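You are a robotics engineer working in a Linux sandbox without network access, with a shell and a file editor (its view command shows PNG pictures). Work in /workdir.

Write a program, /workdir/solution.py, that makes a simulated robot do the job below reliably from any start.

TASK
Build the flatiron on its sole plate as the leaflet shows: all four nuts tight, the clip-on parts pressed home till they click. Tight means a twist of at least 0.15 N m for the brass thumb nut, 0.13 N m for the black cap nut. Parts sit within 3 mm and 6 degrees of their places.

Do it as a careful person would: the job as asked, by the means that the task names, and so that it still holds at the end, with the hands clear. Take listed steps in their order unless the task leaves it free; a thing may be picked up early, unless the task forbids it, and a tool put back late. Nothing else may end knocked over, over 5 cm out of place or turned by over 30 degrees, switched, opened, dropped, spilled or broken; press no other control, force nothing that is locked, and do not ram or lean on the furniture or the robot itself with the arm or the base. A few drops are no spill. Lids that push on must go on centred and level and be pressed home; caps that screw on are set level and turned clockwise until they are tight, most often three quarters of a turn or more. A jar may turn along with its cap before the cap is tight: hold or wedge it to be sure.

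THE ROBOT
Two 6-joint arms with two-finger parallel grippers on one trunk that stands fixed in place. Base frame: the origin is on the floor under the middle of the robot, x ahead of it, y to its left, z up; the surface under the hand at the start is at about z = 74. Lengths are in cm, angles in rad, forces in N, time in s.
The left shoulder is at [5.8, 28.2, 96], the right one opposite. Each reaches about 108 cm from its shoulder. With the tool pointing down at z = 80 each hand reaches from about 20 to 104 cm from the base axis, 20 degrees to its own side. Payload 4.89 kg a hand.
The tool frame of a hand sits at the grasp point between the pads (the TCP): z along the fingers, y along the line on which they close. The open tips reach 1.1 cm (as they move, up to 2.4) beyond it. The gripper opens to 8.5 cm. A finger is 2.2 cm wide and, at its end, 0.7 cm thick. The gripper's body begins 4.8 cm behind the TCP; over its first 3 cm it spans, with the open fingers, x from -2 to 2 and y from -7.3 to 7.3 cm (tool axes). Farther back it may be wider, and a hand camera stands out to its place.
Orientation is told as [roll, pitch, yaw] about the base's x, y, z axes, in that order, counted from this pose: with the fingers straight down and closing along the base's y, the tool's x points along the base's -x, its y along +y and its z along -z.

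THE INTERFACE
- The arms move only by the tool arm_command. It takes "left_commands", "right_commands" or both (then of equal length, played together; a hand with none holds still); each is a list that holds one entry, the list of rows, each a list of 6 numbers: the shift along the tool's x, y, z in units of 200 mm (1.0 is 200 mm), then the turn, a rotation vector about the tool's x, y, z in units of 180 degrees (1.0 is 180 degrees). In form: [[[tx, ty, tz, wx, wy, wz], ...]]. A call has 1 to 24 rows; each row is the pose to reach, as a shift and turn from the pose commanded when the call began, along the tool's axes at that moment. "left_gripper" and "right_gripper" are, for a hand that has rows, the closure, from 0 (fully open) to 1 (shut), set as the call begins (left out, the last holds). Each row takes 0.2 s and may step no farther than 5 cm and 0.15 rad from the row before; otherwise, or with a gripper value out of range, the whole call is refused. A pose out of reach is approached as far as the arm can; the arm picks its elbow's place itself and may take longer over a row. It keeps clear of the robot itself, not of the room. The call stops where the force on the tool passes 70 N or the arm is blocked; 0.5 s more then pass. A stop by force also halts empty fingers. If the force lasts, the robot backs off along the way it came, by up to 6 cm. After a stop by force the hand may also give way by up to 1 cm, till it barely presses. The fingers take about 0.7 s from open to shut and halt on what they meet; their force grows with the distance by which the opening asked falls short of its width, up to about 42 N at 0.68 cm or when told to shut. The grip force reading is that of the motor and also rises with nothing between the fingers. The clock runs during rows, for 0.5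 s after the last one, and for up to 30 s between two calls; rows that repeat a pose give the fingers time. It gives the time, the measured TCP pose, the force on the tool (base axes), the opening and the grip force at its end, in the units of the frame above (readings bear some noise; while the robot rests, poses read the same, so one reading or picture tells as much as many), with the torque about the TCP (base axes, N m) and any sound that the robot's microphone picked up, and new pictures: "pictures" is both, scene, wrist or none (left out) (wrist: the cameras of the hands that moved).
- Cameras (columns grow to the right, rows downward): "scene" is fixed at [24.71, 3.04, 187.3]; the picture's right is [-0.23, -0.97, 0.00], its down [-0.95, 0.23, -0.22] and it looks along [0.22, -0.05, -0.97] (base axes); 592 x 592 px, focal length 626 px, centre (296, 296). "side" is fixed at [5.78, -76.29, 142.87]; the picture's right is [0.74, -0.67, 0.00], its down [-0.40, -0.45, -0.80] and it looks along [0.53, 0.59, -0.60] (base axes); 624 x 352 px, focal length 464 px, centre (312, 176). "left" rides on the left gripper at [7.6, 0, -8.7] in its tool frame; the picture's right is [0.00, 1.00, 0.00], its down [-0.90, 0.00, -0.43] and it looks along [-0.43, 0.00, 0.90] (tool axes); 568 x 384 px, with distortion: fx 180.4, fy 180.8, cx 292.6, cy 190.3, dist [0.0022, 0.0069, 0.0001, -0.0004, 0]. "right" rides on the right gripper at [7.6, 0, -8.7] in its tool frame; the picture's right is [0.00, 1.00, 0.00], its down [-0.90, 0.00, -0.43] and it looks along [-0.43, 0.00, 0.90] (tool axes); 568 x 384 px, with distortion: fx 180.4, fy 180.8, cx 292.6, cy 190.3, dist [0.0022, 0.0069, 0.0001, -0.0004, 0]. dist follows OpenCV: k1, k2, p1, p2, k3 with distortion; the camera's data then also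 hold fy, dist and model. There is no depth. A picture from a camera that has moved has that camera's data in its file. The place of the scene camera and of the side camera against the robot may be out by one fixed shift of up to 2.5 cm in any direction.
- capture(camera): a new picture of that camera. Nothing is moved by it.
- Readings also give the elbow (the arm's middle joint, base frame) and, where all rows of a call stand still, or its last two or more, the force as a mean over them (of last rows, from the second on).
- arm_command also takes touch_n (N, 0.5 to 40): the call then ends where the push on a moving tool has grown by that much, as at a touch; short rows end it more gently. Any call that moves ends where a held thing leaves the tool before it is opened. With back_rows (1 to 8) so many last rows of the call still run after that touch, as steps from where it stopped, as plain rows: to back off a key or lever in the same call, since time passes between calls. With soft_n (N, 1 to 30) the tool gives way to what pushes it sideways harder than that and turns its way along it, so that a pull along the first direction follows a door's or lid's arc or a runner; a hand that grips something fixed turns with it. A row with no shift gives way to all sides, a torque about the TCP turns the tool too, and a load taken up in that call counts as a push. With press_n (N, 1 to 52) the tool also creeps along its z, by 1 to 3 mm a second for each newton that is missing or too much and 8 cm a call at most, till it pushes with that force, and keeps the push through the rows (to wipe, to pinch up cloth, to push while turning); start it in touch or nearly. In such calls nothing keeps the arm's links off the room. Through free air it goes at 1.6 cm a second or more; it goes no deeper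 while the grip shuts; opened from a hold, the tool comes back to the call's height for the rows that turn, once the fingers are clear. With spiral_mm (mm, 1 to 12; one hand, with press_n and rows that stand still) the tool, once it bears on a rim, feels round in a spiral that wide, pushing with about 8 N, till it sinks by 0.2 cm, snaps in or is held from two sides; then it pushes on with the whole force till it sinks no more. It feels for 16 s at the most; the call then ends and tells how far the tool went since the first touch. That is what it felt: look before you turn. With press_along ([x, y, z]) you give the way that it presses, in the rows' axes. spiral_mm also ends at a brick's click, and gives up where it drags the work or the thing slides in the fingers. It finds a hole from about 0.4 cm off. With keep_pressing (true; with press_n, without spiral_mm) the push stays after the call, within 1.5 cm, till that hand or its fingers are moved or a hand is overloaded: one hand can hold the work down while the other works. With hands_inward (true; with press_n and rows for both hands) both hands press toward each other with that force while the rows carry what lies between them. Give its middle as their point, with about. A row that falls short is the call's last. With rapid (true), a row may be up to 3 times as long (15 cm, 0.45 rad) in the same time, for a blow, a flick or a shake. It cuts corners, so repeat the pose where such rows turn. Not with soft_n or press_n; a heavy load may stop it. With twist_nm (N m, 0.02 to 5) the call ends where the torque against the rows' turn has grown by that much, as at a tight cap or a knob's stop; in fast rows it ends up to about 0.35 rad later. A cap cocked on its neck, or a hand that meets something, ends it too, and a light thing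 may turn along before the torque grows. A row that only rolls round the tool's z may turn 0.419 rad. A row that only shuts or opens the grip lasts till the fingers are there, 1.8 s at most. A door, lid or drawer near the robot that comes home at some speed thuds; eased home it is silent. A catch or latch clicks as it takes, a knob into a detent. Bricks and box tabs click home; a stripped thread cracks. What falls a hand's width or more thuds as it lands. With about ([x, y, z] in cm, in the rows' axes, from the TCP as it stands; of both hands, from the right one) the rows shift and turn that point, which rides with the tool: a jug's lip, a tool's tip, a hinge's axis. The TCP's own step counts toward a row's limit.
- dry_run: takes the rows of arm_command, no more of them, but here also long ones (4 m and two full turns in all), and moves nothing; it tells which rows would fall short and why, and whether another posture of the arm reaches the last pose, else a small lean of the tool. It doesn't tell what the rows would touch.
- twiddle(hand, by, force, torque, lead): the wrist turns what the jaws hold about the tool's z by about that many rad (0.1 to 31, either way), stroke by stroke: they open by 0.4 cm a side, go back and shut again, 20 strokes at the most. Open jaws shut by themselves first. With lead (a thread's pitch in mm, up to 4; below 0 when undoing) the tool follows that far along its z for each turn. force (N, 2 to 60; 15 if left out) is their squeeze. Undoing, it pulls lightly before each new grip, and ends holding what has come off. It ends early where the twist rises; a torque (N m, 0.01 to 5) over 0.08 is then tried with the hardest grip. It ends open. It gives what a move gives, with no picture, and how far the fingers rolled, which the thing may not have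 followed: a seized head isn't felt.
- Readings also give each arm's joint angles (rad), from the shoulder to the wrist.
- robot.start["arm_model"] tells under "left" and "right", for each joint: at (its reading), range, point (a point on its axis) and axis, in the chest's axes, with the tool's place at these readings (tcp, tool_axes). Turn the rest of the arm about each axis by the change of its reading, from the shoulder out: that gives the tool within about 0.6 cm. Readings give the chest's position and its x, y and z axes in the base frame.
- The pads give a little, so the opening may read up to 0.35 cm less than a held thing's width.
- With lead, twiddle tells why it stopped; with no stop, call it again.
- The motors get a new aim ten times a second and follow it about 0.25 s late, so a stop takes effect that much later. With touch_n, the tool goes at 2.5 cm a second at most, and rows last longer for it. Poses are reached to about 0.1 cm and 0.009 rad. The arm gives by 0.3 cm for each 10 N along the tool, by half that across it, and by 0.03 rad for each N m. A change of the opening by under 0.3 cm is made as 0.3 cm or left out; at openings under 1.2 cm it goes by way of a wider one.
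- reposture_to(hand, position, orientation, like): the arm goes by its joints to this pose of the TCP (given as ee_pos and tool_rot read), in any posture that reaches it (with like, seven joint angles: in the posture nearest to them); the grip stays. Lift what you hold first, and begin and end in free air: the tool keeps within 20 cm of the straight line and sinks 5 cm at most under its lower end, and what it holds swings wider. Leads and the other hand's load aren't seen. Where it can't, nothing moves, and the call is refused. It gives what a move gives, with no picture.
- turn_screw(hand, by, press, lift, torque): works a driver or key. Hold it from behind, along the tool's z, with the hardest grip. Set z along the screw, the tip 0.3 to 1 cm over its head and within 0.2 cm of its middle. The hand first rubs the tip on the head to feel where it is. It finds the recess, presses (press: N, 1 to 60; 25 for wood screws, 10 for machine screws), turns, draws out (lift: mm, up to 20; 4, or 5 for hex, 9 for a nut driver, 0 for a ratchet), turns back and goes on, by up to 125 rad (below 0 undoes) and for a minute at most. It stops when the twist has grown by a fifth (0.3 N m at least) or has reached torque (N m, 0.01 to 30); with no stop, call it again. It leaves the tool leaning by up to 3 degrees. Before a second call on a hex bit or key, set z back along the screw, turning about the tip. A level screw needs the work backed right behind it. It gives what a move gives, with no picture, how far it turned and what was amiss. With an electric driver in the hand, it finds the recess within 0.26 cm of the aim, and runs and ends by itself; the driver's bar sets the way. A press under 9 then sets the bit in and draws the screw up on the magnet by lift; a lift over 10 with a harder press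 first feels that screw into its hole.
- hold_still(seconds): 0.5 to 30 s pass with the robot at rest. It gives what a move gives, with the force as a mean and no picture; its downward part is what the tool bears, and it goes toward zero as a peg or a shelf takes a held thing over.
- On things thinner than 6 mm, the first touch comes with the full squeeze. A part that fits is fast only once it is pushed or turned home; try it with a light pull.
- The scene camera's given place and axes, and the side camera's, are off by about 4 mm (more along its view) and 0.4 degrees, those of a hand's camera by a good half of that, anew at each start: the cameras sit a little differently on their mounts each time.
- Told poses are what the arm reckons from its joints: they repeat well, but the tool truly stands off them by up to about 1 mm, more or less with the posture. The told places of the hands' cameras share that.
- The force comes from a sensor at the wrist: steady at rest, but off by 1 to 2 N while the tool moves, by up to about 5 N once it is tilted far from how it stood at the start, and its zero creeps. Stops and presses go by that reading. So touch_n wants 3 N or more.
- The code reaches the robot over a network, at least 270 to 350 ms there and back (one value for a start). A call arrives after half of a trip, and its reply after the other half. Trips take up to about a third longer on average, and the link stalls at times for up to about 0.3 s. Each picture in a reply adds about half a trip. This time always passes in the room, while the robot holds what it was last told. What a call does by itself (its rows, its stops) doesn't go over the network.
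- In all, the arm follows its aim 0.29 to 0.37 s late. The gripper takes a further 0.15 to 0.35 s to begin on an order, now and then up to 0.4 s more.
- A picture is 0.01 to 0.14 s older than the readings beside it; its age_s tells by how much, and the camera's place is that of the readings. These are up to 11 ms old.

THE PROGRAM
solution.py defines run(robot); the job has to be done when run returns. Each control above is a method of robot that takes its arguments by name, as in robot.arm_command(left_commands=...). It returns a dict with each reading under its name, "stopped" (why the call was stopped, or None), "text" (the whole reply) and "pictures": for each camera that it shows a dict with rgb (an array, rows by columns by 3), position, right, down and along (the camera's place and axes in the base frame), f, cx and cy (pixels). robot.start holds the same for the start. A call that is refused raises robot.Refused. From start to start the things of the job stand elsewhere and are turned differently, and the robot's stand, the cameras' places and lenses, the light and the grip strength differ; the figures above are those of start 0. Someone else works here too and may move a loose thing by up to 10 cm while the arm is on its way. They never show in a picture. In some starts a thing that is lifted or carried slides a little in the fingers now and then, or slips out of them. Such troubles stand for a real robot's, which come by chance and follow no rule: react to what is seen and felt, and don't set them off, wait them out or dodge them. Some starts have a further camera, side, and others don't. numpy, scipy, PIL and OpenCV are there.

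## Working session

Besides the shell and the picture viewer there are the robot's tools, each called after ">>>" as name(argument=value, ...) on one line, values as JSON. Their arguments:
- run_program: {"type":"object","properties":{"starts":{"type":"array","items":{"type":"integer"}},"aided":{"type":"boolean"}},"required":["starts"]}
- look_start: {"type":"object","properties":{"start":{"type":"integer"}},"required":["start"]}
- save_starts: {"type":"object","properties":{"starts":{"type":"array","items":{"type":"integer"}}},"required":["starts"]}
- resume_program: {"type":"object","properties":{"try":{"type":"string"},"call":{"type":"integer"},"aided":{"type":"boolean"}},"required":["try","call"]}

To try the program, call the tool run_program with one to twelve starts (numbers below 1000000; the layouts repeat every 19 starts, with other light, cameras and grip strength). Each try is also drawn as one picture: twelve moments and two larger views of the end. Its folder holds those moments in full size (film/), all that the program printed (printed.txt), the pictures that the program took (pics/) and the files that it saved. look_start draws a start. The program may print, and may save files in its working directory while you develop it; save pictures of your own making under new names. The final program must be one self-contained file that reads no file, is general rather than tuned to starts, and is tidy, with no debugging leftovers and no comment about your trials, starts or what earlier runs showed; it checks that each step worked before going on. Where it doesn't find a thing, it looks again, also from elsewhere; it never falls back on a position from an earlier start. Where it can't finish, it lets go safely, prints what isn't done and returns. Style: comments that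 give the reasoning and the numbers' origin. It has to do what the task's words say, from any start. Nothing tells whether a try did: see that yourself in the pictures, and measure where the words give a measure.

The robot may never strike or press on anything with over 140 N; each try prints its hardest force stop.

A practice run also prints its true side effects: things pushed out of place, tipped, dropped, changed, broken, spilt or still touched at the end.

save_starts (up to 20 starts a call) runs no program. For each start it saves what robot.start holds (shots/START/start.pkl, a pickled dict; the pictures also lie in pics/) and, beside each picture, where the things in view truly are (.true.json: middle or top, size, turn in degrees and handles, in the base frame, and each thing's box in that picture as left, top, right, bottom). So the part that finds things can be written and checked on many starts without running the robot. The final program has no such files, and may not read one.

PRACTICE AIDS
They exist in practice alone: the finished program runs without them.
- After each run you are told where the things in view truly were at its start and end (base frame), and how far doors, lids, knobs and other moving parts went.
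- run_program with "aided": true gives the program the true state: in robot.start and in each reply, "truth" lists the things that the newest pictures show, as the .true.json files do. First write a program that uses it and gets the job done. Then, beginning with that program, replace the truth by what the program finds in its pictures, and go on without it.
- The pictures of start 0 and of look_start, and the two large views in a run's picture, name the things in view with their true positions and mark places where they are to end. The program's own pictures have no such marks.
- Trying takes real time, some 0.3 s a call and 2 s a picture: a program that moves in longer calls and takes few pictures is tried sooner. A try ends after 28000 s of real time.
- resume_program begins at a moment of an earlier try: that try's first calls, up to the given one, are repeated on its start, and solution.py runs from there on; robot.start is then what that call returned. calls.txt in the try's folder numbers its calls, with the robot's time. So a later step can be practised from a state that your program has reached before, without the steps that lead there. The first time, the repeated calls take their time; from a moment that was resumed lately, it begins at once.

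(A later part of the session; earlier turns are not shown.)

```bash
cd /workdir; ls; ls runs | tail -5; wc -l src/*.py
```

```text
X18.pkl
__pycache__
calib2.py
calib3.py
calib_dims.py
cl.pkl
cl2.pkl
collector.py
data.py
dev.py
dims.py
dv.py
gt.pkl
lg.sh
mot.py
ov.py
pics
runs
shots
show.py
soleT.pkl
solution.py
src
src_018
start0
sub.py
sv.pkl
sv2.pkl
t1.py
t10.py
t11.py
t12.py
t13.py
t14.py
t15.py
t16.py
t17.py
t18.py
t19.py
t2.py
t20.py
t21.py
t22.py
t23.py
t24.py
t25.py
t26.py
t27.py
t28.py
t3.py
t4.py
t5.py
t6.py
t7.py
t8.py
t9.py
up.py
v
015_start1
016_start20
017_start20
018_start20
019_start20
  184 src/a_geo.py
  157 src/b_parts.py
  255 src/c_view.py
  355 src/d_find.py
  261 src/e_arm.py
  184 src/f_bench.py
  191 src/g_plan.py
  124 src/h_hands.py
  275 src/i_task.py
 1986 total
```

```bash
cd /workdir; cat lg.sh; W=200 ./lg.sh 019 | head -150
```

```text
#!/bin/bash
# lg.sh RUN [from-line]: compact log
cat runs/$1*/log.txt | grep -v "_gripper': " | sed -E "s/stopped in row ([0-9]+) \([a-z]+ hand\): the force on the tool changed by as much as was asked[^|]*/TOUCH row \1/; s/'press_along': \[[^]]*\]//; s/arm_command //; s/'hand': '[a-z]+', //; s/^ +/  /" | tail -n +${2:-1} | cut -c1-${W:-330}
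[652 1874s] resync [0.164 0.015 0.059] 0.003
[656 1880s] inspect lamp 0.786 was 0.709 moved 0.125 [40.789 -9.947 75.57 ] tilt 0.000
[659 1886s] hover lamp 0.710 [-0.02  -0.019 -0.   ]
  [660 1889s] {'touch_n': 5.0} -> [40.78, -9.96, 77.54] w=2.68 F=[0.4, -0.2, 0.4] M=[0.05, 0.05, 0.0] 
[663 1894s] held lamp 0.486 0.509 shift [0.002 0.005 0.016] turn [-0.     0.002  0.   ]
[667 1903s] parent handle 0.580 [57.751 -2.662 79.75 ] [ 0.099 -0.017 -0.053] -1.570
[669 1907s] held lamp 0.506 0.508 shift [-0.006  0.004  0.008] turn [-0.     0.002  0.   ]
  [673 1914s] {'touch_n': 5.0} -> [57.79, -9.18, 88.35] w=1.36 F=[-0.5, 0.3, 0.9] M=[0.01, -0.07, 0.01] TOUCH row 11
[673 1914s] lowered [0.051 0.012 0.447]
  [674 1918s] {'press_n': 22, } -> [57.8, -9.19, 88.31] w=1.36 F=[-6.3, -4.1, 22.7] M=[0.32, 0.06, 0.1] 
[675 1920s] pressed 22 [57.7  -9.19 88.35] False
  [676 1924s] {'press_n': 52, } -> [57.74, -9.23, 88.24] w=1.36 F=[-10.8, -6.0, 52.2] M=[0.69, 0.03, 0.15] 
[677 1925s] pressed 52 [57.66 -9.18 88.32] False
  [678 1929s] {'press_n': 52, } -> [57.68, -9.27, 88.21] w=1.36 F=[-2.6, -0.9, 52.8] M=[0.94, -0.1, 0.06] 
[679 1930s] pressed 52 [57.56 -9.22 88.34] False
[682 1936s] resync [-0.24  0.12 -0.15] 0.037
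  [685 1943s] {'touch_n': 5.0} -> [57.84, -9.15, 89.23] w=0.0 F=[0.2, -0.1, 1.9] M=[0.05, 0.02, 0.01] TOUCH row 12
[685 1943s] top [0.082 0.032 0.197]
  [686 1947s] {'press_n': 22, } -> [57.82, -9.15, 89.09] w=0.0 F=[-1.1, -1.1, 20.8] M=[0.03, 0.07, 0.01] heard: snap
[687 1948s] pressed 22 [57.8  -9.2  89.13] True
[692 1957s] PLACED lamp 0.904 [ 0.092 -0.085  0.08 ] 0.012 [ 0.003 -0.012  0.032]
[694 1960s] resync [-0.085 -0.057 -0.268] 0.007
[698 1967s] inspect heel rest 0.796 was 0.681 moved 0.149 [ 71.571 -11.049  75.547] tilt 90.000
[701 1979s] hover heel rest 0.855 [ 0.033  0.001 -0.   ]
  [702 1982s] {'touch_n': 5.0} -> [71.55, -11.06, 77.15] w=6.8 F=[-0.2, 0.0, 1.1] M=[0.03, -0.04, 0.0] 
[705 1987s] held heel rest 0.527 0.839 shift [-0.063  0.013 -0.006] turn [0.001 0.035 0.001]
  [707 1995s] {'touch_n': 5.0} -> [68.86, -6.53, 77.24] w=5.4 F=[0.2, 0.1, 1.2] M=[0.03, -0.02, 0.0] 
[716 2010s] inspect heel rest 0.748 was 0.796 moved 0.024 [68.98  -6.444 75.57 ] tilt 90.000
[719 2019s] hover heel rest 0.581 [-0.022  0.058 -0.   ]
  [720 2022s] {'touch_n': 5.0} -> [68.71, -6.69, 77.36] w=6.52 F=[0.2, -0.1, 0.6] M=[0.02, 0.05, 0.02] 
[723 2027s] held heel rest 0.449 0.597 shift [-0.042  0.014  0.017] turn [ 0.004  0.017 -0.001]
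  [726 2038s] {'touch_n': 5.0} -> [68.27, -9.66, 77.1] w=5.4 F=[-0.4, 1.7, 0.5] M=[0.06, 0.03, 0.15] 
[735 2054s] inspect heel rest 0.489 was 0.748 moved 0.071 [67.08  -8.448 76.655] tilt 0.000
[739 2063s] hover heel rest 0.585 [-0.05  -0.005 -0.   ]
  [740 2066s] {'touch_n': 5.0} -> [67.09, -8.43, 77.93] w=6.8 F=[0.0, 0.2, 1.0] M=[0.03, 0.01, 0.02] 
[743 2071s] held heel rest 0.175 0.484 shift [-0.011 -0.001 -0.102] turn [ 0.001 -0.001 -0.002]
[747 2079s] parent handle 0.615 [57.689 -2.685 79.831] [-0.062 -0.023  0.081] -1.577
[749 2083s] held heel rest 0.417 0.522 shift [ 0.044 -0.002 -0.045] turn [ 0.002 -0.029 -0.001]
  [753 2093s] {'touch_n': 5.0} -> [57.83, 5.98, 83.76] w=5.4 F=[-0.5, -0.4, 1.7] M=[0.07, 0.01, 0.0] TOUCH row 24
[753 2093s] lowered [ 0.079 -0.006  0.258]
  [754 2097s] {'press_n': 22, } -> [57.79, 5.96, 83.61] w=5.4 F=[-5.4, -4.6, 21.8] M=[0.2, 0.05, -0.07] heard: snap
[755 2098s] pressed 22 [57.78  5.95 83.62] True
[760 2106s] resync [-0.07  -0.086 -0.139] 0.007
[762 2109s] PLACED heel rest 0.551 [ 0.046 -0.016  0.029] 0.035 [-0.002 -0.035  0.001]
[768 2121s] inspect cord guard 0.739 was 0.688 moved 0.391 [ 53.439 -16.704  75.595] tilt 97.448
[772 2130s] hover cord guard 0.658 [-0.015 -0.033 -0.   ]
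  [773 2133s] {'touch_n': 5.0} -> [53.57, -17.65, 77.34] w=3.0 F=[-0.2, 0.8, 0.2] M=[0.02, -0.02, 0.03] 
[776 2138s] held cord guard 0.228 0.371 shift [-0.001  0.002 -0.162] turn [ 0.001  0.107 -0.   ]
  [779 2150s] {'touch_n': 5.0} -> [53.17, -16.43, 77.51] w=1.48 F=[0.0, 0.2, 1.8] M=[-0.01, 0.15, -0.01] TOUCH row 14
[788 2166s] inspect cord guard 0.626 was 0.739 moved 0.078 [ 55.023 -16.459  76.684] tilt 0.000
[791 2172s] hover cord guard 0.557 [-0.025  0.015 -0.   ]
  [792 2175s] {'touch_n': 5.0} -> [55.03, -16.47, 77.57] w=3.0 F=[-0.1, 0.4, 0.3] M=[-0.01, -0.03, 0.01] 
[795 2180s] held cord guard 0.321 0.357 shift [-0.006  0.007 -0.01 ] turn [ 0.003 -0.001 -0.   ]
[799 2189s] parent handle 0.637 [57.696 -2.663 79.798] [ 0.007  0.022 -0.032] -1.579
[801 2192s] held cord guard 0.386 0.402 shift [-0.01   0.006  0.018] turn [ 0.001 -0.004  0.   ]
  [805 2200s] {'touch_n': 5.0} -> [57.72, 3.98, 88.1] w=1.6 F=[0.0, 0.6, 1.7] M=[-0.04, -0.04, 0.02] TOUCH row 12
[805 2200s] lowered [-0.032  0.028  0.128]
  [806 2204s] {'press_n': 22, } -> [57.78, 3.98, 87.96] w=1.6 F=[-4.9, -2.3, 21.5] M=[-0.11, 0.07, 0.01] heard: snap
[807 2205s] pressed 22 [57.76  3.97 87.97] True
[810 2211s] resync [-0.1  -0.1  -0.19] 0.008
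[814 2216s] PLACED cord guard 0.744 [-0.032 -0.054  0.041] 0.002 [0.002 0.001 0.087]
[815 2218s] resync [-0.05 -0.1   0.22] 0.006
```

```bash
cd /workdir; ls runs/019_start20 | head -50; cat src/a_geo.py src/b_parts.py
```

```text
c0672_lined.pkl
c0692_placed.pkl
c0752_lined.pkl
c0762_placed.pkl
c0804_lined.pkl
c0814_placed.pkl
calls.txt
film
film.png
k0656_inspect_lamp.pkl
k0659_hover_lamp.pkl
k0663_held_lamp.pkl
k0667_parent_handle.pkl
k0669_held_lamp.pkl
k0692_placed_lamp.pkl
k0698_inspect_heel_rest.pkl
k0701_hover_heel_rest.pkl
k0705_held_heel_rest.pkl
k0716_inspect_heel_rest.pkl
k0719_hover_heel_rest.pkl
k0723_held_heel_rest.pkl
k0735_inspect_heel_rest.pkl
k0739_hover_heel_rest.pkl
k0743_held_heel_rest.pkl
k0747_parent_handle.pkl
k0749_held_heel_rest.pkl
k0762_placed_heel_rest.pkl
k0768_inspect_cord_guard.pkl
k0772_hover_cord_guard.pkl
k0776_held_cord_guard.pkl
k0788_inspect_cord_guard.pkl
k0791_hover_cord_guard.pkl
k0795_held_cord_guard.pkl
k0799_parent_handle.pkl
k0801_held_cord_guard.pkl
k0814_placed_cord_guard.pkl
log.txt
pics
printed.txt
solution.py
import copy
import functools
import itertools

import cv2
import numpy as np
from scipy.spatial import ConvexHull
from scipy.spatial.transform import Rotation

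# ----------------------------------------------------------------------------
# Poses (4 x 4 matrices, cm and rad)
# ----------------------------------------------------------------------------

EX, EY, EZ = np.eye(3)
PI = np.pi
inv = np.linalg.inv
norm = np.linalg.norm


def unit(v):
    return v / np.maximum(norm(v, axis=-1, keepdims=True), 1e-9)


def pose(at=(0, 0, 0), turn=(0, 0, 0)):
    """A pose from a place and a rotation vector or matrix."""
    T = np.eye(4)
    turn = np.asarray(turn, float)
    T[:3, :3] = turn if turn.ndim == 2 else cv2.Rodrigues(turn)[0]
    T[:3, 3] = at
    return T


def turned(x=0.0, y=0.0, z=0.0):
    return pose(turn=(x, y, z))


def rotvec(T):
    return Rotation.from_matrix(T[:3, :3]).as_rotvec()


def carry(T, points):
    return np.asarray(points, float) @ T[:3, :3].T + T[:3, 3]


def shifted(T, by):
    """T moved along the base axes."""
    return pose(by) @ T


def gap(A, B):
    """Distance and angle between two poses."""
    return norm(A[:3, 3] - B[:3, 3]), norm(rotvec(inv(A) @ B))


def between(A, B, s):
    T = A @ pose(turn=s * rotvec(inv(A) @ B))
    T[:3, 3] = (1 - s) * A[:3, 3] + s * B[:3, 3]
    return T


def heading(v):
    return np.arctan2(v[1], v[0])


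def wrapped(angle):
    return (angle + PI) % (2 * PI) - PI


# ----------------------------------------------------------------------------
# Shapes: unions of convex pieces, with flat marks such as holes
# ----------------------------------------------------------------------------

def box(x, y, z, bevel=0.0):
    """Corners of a box given by three ranges; a bevel stands in for rounded edges."""
    lo, hi = np.array([x, y, z], float).T
    signs = np.array(list(itertools.product((-1, 1), repeat=3)))
    half = (hi - lo) / 2
    if bevel:
        return np.vstack([(lo + hi) / 2 + signs * (half - bevel * (1 - e)) for e in np.eye(3)])
    return (lo + hi) / 2 + signs * half


def ring(radius, z, x=0.0, y=0.0, sides=24):
    a = (np.arange(sides) + 0.5) * 2 * PI / sides
    return np.c_[x + radius * np.cos(a), y + radius * np.sin(a), np.full(sides, z)]


def lathe(profile, x=0.0, y=0.0, sides=24):
    """Corners of a body of revolution from its (radius, height) pairs."""
    return np.vstack([ring(r, z, x, y, sides) for r, z in profile])


def iron_outline(rear, bend, tip, half, z, power=2.0, corner=0.5, nose=0.2):
    """The outline that all plates share: parallel from the heel to the bend, then curving to the nose."""
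    u = np.linspace(0, 1, 11)
    x = np.r_[rear, rear + corner, bend + (tip - bend) * u]
    y = np.r_[half - corner, half, half - (half - nose) * u ** power]
    return np.c_[np.r_[x, x], np.r_[y, -y], np.full(2 * len(x), z)]


class Shape:
    """Holds the faces of convex pieces and sample points along their edges and marks.

    A mark is (loop of points, normal of the face that bears it, sign): the sign is -1 where the
    inside is darker than the face and 1 where it is lighter.
    """

    def __init__(self, pieces, marks=(), creases=True):
        self.pieces, self.marks = pieces, marks
        self.corners = np.vstack(pieces)
        self.planes, volumes, edges, first = [], [], [], 0
        for points in pieces:
            hull = ConvexHull(points)
            faces = hull.equations
            volumes.append(hull.volume)
            self.planes.append(faces[np.unique(faces.round(5), axis=0, return_index=True)[1]])
            for i, (simplex, neighbours) in enumerate(zip(hull.simplices, hull.neighbors)):
                for k, j in enumerate(neighbours):
                    bend = faces[i, :3] @ faces[j, :3]
                    if j > i and bend < 0.99999:
                        a, b = np.delete(simplex, k) + first
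                        n1, n2 = faces[i, :3], faces[j, :3]
                        edges.append((a, b, n1, n2, n1 + n2, creases and bend < 0.5, 0))
            first += len(points)
        for loop, normal, sign in marks:
            middle = loop.mean(0)
            for k in range(len(loop)):
                nxt = (k + 1) % len(loop)
                outward = (loop[k] + loop[nxt]) / 2 - middle
                edges.append((first + k, first + nxt, normal, normal, outward, True, sign))
            first += len(loop)
        self.vertices = np.vstack(list(pieces) + [m[0] for m in marks])
        a, b, n1, n2, outward, sharp, sign = map(np.array, zip(*edges))
        length = norm(self.vertices[b] - self.vertices[a], axis=1)
        spacing = 0.1 + 0.06 * np.ptp(self.corners, axis=0).max() ** 0.6
        count = np.maximum(1, np.round(length / spacing)).astype(int)
        e = np.repeat(np.arange(len(a)), count)
        s = np.concatenate([(np.arange(n) + 0.5) / n for n in count])[:, None]
        self.ends = a[e], b[e], s  #DEV
        self.points = self.vertices[a[e]] * (1 - s) + self.vertices[b[e]] * s
        self.steps = (self.vertices[b[e]] - self.vertices[a[e]]) / count[e, None]
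        self.n1, self.n2, self.outward = n1[e], n2[e], outward[e]
        self.sharp, self.sign = sharp[e], sign[e]
        self.middle = (self.corners.min(0) + self.corners.max(0)) / 2
        self.radius = norm(self.corners - self.middle, axis=1).max()
        self.centroid = np.average([p.mean(0) for p in pieces], axis=0, weights=volumes)

    def cloud(self):
        """Points on the edges and faces, about 0.3 cm apart."""
        cloud = [self.corners, self.points]
        for points, faces in zip(self.pieces, self.planes):
            ticks = [np.linspace(a, b, int((b - a) / 0.3) + 2) for a, b in zip(points.min(0), points.max(0))]
            grid = np.stack(np.meshgrid(*ticks), -1).reshape(-1, 3)
            height = grid @ faces[:, :3].T + faces[:, 3]
            near = np.abs(height.max(1)) < 0.15
            cloud.append(grid[near] - faces[height[near].argmax(1), :3] * height[near].max(1, keepdims=True))
        cloud = np.vstack(cloud)
        return cloud[np.unique(np.round(cloud / 0.2), axis=0, return_index=True)[1]]

    def distance(self, points):
        """Distance from the surface, below 0 inside (a little short of the truth off the edges)."""
        return np.min([(points @ f[:, :3].T + f[:, 3]).max(1) for f in self.planes], axis=0)

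    def hides(self, points, eye, margin=-0.02):
        """Whether the shape, grown by the margin, lies between each point and the eye."""
        hidden = np.zeros(len(points), bool)
        for f in self.planes:
            here = points @ f[:, :3].T + f[:, 3] - margin
            there = f[:, :3] @ eye + f[:, 3] - margin
            cross = here / np.where(np.abs(here - there) < 1e-9, 1e-9, here - there)
            enter = np.where(here > 0, np.where(there > 0, 2, cross), 0).max(1)
            leave = np.where((here <= 0) & (there > 0), cross, 1).min(1)
            hidden |= enter < leave
        return hidden

    def seen_from(self, eye):
        """Indices of the samples that show from the eye, and which of them lie on the outline."""
        ray = eye - self.points
        f1, f2 = (ray * self.n1).sum(1) > 0, (ray * self.n2).sum(1) > 0
        i = np.flatnonzero((f1 != f2) | (f1 & self.sharp))
        if len(self.planes) > 1:
            i = i[~self.hides(self.points[i], eye)]
        return i, f1[i] != f2[i]

# ----------------------------------------------------------------------------
# The kit. Sizes in cm, measured in close pictures of the hand cameras. Each part has its origin
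# in its bottom face, with x toward the iron's nose and z up once it is assembled.
# ----------------------------------------------------------------------------

TABLE_TOP = 74.0
BOARD_TOP = 74.89
SOLE_TOP = 75.6
STUD = 4.4  # the studs stand this far before and behind the spindle, which is the iron's origin


def hole(radius, z, x=0.0, y=0.0, facing=1, sign=-1):
    return ring(radius, z, x, y, 12), facing * EZ, sign


def plate(rear, bend, tip, half, thickness):
    return np.vstack([iron_outline(rear, bend, tip, half, z) for z in (0, thickness)])


def stud_holes(radius, z):
    return [hole(radius, z, x) for x in (-STUD, STUD)]


# Ways to lie on a level surface.
UPRIGHT = np.eye(4)
UPSIDE_DOWN = turned(x=PI)
X_UP = turned(y=-PI / 2)
Y_UP = turned(x=PI / 2)
Y_DOWN = turned(x=-PI / 2)


class Grip:
    """Two opposite faces to pinch: the point midway, the axis across them and their distance.

    tips is the height of the finger tips on the part while it is fitted from above, chosen to clear
    what is round its seat; a grip without it serves only to turn the part over or set it aside.
    """

    def __init__(self, middle, across, width, tips=None):
        self.middle, self.across, self.width, self.tips = np.array(middle, float), across, width, tips


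class Kind:
    """One kind of part.

    paints: the colour's name for each piece of the shape (the last one holds for the rest)
    rests:  the ways in which it may lie
    spin:   how often it looks the same in a turn about its z (0 for a round part)
    """

    def __init__(self, name, shape, paints, grips=(), rests=(UPRIGHT,), spin=1):
        self.name, self.shape, self.paints, self.grips, self.rests, self.spin = name, shape, paints, grips, rests, spin
        self.large = shape.radius > 5
        self.two_faced = any(rest is UPSIDE_DOWN for rest in rests)
        self.twins = [turned(z=a) for a in np.linspace(0, 2 * PI, spin or 12, endpoint=False)]


# The steel sides of the sole mirror the board, so only its top face serves for fitting.
SOLE = Kind('sole plate', Shape([plate(-8.7, -4.0, 11.3, 5.0, -0.02)]), ['steel'])
# The plates are held where their sides are still parallel, just behind their centre of gravity.
HEATER = Kind(
    'heating element', Shape([plate(-7.6, -2.1, 7.6, 3, 0.4)], stud_holes(0.43, 0.4)), ['copper'],
    [Grip((x, 0, 0.2), EY, 6, tips) for tips in (-0.4, 0.1) for x in (-2.4, -4.5)])
INSULATOR = Kind('insulating plate', HEATER.shape, ['cream'], HEATER.grips)
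PRESSURE_PLATE = Kind(
    'pressure plate',
    Shape([plate(-7.6, -2.1, 7.6, 3, 0.6), box((-3.57, -0.43), (-2.87, -1.43), (0.5, 1.2))], stud_holes(0.43, 0.6)),
    ['iron'], [Grip((x, 0, 0.3), EY, 6, 0.13) for x in (-2.4, -4.5)])
# The pockets on the pressure plate have walls of 0.6 cm, so the fingers stay above that.
BRASS_NUT = Kind(
    'brass nut', Shape([lathe([(1.08, 0), (1.08, 1.1)])], [hole(0.42, 1.1), hole(0.42, 0, facing=-1)]), ['brass'],
    [Grip((0, 0, 0.55), EY, 2.16, 0.35), Grip((0, 0, 0.55), EZ, 1.1)], (UPRIGHT, X_UP), spin=0)
TERMINAL = Kind(
    'terminal block',
    Shape([box((-0.53, 0.53), (-1.69, 1.69), (0, 1.38))], [hole(0.3, 1.4, y=y) for y in (-1, 1)]), ['china'],
    [Grip((0, 0, 0.7), EY, 3.4, 0.72), Grip((0, 0, 0.7), EX, 1.1), Grip((0, 0, 0.7), EZ, 1.4)],
    (X_UP, UPRIGHT, UPSIDE_DOWN), spin=2)
# The fuse lies along its x, about its origin.
FUSE = Kind(
    'fuse', Shape([carry(X_UP, lathe([(0.36, -1.28), (0.44, -1.2), (0.44, 1.2), (0.36, 1.28)]))]), ['green'],
    [Grip((0, 0, 0), EY, 0.88, -0.2)], spin=2)
THERMOSTAT = Kind(
    'thermostat',
    Shape([box((-1.275, 1.275), (-0.86, 0.86), (0, 1.36)), lathe([(0.275, 1.3), (0.275, 3.8)], sides=12)]),
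    ['blue', 'brass'], [Grip((0, 0, 0.68), EX, 2.55, 0.72), Grip((0, 0, 0.68), EY, 1.72)], (Y_UP, X_UP, UPRIGHT),
    spin=2)
# Only ahead of its middle and near its top is the cover narrow enough for the gripper.
COVER = Kind(
    'cover',
    Shape([np.vstack([iron_outline(-8.6, -3.54, 11.0, 4.82, 0), iron_outline(-8.4, -3.65, 10.18, 4.21, 3.5)])],
          stud_holes(0.28, 3.5) + [hole(0.43, 3.5)]), ['steel'], [Grip((2, 0, 2.9), EY, 7.95, 2.3)])
DECK = Kind(
    'deck',
    Shape([plate(-8, -0.15, 9.4, 3, 0.7)],
          stud_holes(0.28, 0.7) + [hole(0.43, 0.7), hole(0.28, 0.7, -7), hole(0.28, 0.7, 6.8)]), ['cream'],
    [Grip((x, 0, 0.35), EY, 6, 0.13) for x in (-1.0, -3.0)])
CAP_NUT = Kind(
    'cap nut', Shape([lathe([(0.92, 0), (0.92, 1.15), (0.8, 1.42), (0.5, 1.58)])], [hole(0.26, 0, facing=-1)]),
    ['black'], [Grip((0, 0, 0.65), EY, 1.84, 0.3)], (UPRIGHT, UPSIDE_DOWN, X_UP), spin=0)
# Ten white dots grow clockwise from the dial's x axis; the leaflet has the smallest toward the nose.
DIAL = Kind(
    'dial',
    Shape([lathe([(1.96, 0), (1.96, 1.3)])],
          [hole(0.1 + k / 60, 1.37, 1.24 * np.cos(0.56 * k), -1.24 * np.sin(0.56 * k), sign=1) for k in range(10)]),
    ['dotted'], [Grip((0, 0, 0.65), turned(z=k * PI / 6)[:3, 1], 3.92, 0.3) for k in range(6)],
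    (UPRIGHT, UPSIDE_DOWN, X_UP))
HANDLE = Kind(
    'handle',
    Shape([box((-4.68, 4.89), (-1.34, 1.34), (4.18, 5.98), 0.39),  # grip
           box((-7.68, 7.55), (-1.17, 1.17), (4.0, 5.45), 0.24),  # bar
           box((-7.7, -6.2), (-1.38, 1.38), (0, 4.55), 0.15),  # legs
           box((6.1, 7.5), (-0.97, 0.97), (0, 5), 0.15),
           box((-9.3, -7.5), (-1.18, 1.18), (0, 0.75)),  # foot, and its tab for the heel rest
           box((-8.81, -8.33), (-0.65, 0.65), (0.5, 1.96))]
          + [lathe([(0.28, 5), (0.28, 6.18)], x, sides=12) for x in (-6.63, 6.52)]  # pegs above and below
          + [lathe([(0.29, -0.6), (0.29, 0.5)], x, sides=12) for x in (-7, 6.8)], creases=False),
    ['orange', 'cream'],
    [Grip((x, 0, 5.1), EY, 2.75, 4.1) for x in (-0.9, 1.4)] + [Grip((x, 0, 4.98), EZ, 1.97) for x in (-3.4, 3.6)],
    (Y_UP, Y_DOWN, UPRIGHT))
LAMP = Kind(
    'lamp', Shape([lathe([(0.66, 0), (0.66, 1.0), (0.55, 1.26), (0.25, 1.4)])], [hole(0.32, 0, facing=-1)]), ['red'],
    [Grip((0, 0, 0.6), EY, 1.32, 0.22)], (UPRIGHT, X_UP, UPSIDE_DOWN), spin=0)
HEEL_REST = Kind(
    'heel rest',
    Shape([box((-0.67, 0.67), (-2.69, 2.69), (0, 1.45)), box((-0.7, 0.7), (-2.67, 2.67), (1.0, 3.57), 0.16)],
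          [(np.array([[x, y, 0] for x, y in ((-0.3, -0.75), (0.3, -0.75), (0.3, 0.75), (-0.3, 0.75))]), -EZ, -1)]),
    ['black'], [Grip((0, 0, 1.8), EY, 5.4, 1.0), Grip((0, 0, 1.8), EX, 1.4), Grip((0, 0, 1.8), EZ, 3.6)],
    (X_UP, UPRIGHT, UPSIDE_DOWN), spin=2)
# The cord guard lies on its cone, which is 0.13 rad steep.
CORD_GUARD = Kind(
    'cord guard', Shape([lathe([(0.8, 0), (0.8, 1.29), (0.5, 3.6)])], [hole(0.32, 0, facing=-1)]), ['slate'],
    [Grip((0, 0, 0.85), EY, 1.6, 0.25), Grip((0, 0, 1.8), EZ, 3.6)],
    (turned(y=-PI / 2 - 0.13), UPRIGHT, UPSIDE_DOWN), spin=0)

# The board, with its origin in the middle of its top face and its long side along y. On it are two
# rails for the plates, two for the deck, a cradle for the fuse, two sockets for the handle, two
# small pegs and the six posts that keep the sole plate in place.
BOARD = Kind('board', Shape([box((-17, 17), (-43, 43), (-0.02, 0))]), ['wood'])
POSTS = [lathe([(0.65, 0), (0.65, 0.7)], x, y, 12)
         for x, y in ((7.2, 6.45), (4.05, 10.1), (-0.95, 10.1), (-4.15, 6.45), (4.9, -6.1), (-1.8, -6.05))]
SOCKETS = [lathe([(0.9, 0), (0.9, 0.75)], -11.5, y, 12) for y in (-22.25, -36.1)]
FITTINGS = Shape(
    [box((-14.3, 13.5), (y - 0.45, y + 0.45), (0, 0.93)) for y in (26.05, 36.15)]
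    + [box((-4.2, -0.2), (y - 0.45, y + 0.45), (0, 0.93)) for y in (-22.2, -33.2)]
    + [box((-11.2, -9.8), (2.3, 3.6), (0, 0.85)), box((12.25, 12.75), (-14.7, -13.4), (0, 1.2))]
    + [lathe([(0.25, 0), (0.25, 0.8)], 12.5, -8.55, 6)] + SOCKETS + POSTS)
# The red posts look like the lamp, the sockets like brass nuts, and the white label like the terminal block.
DECOYS = {LAMP: Shape(POSTS), BRASS_NUT: Shape(SOCKETS), TERMINAL: Shape([box((-17, -15.5), (-8, 8), (0, 0.05))])}
# The table ends 4 cm short of the board; its edge and the floor beyond are left out of a first search.
BEYOND = Shape([box((-60, -20.6), (-70, 70), (-0.9, -0.85))])
SOLE_ON_BOARD = pose((1.45, 0.85, SOLE_TOP - BOARD_TOP), (0, 0, -PI / 2))
STUDS = Kind('studs', Shape([lathe([(0.23, 0), (0.23, 5.2)], x, sides=8) for x in (-STUD, STUD)]), ['steel'])

# The leaflet is an A3 sheet that leans back by 27 degrees; its origin is in the middle of its foot.
LEAFLET = Kind('leaflet', Shape(
    [np.array([(x, y, z) for x, z in ((0, 0), (13.5, 26.5), (15, 0)) for y in (-21.5, 21.5)])]), ['china'])
```

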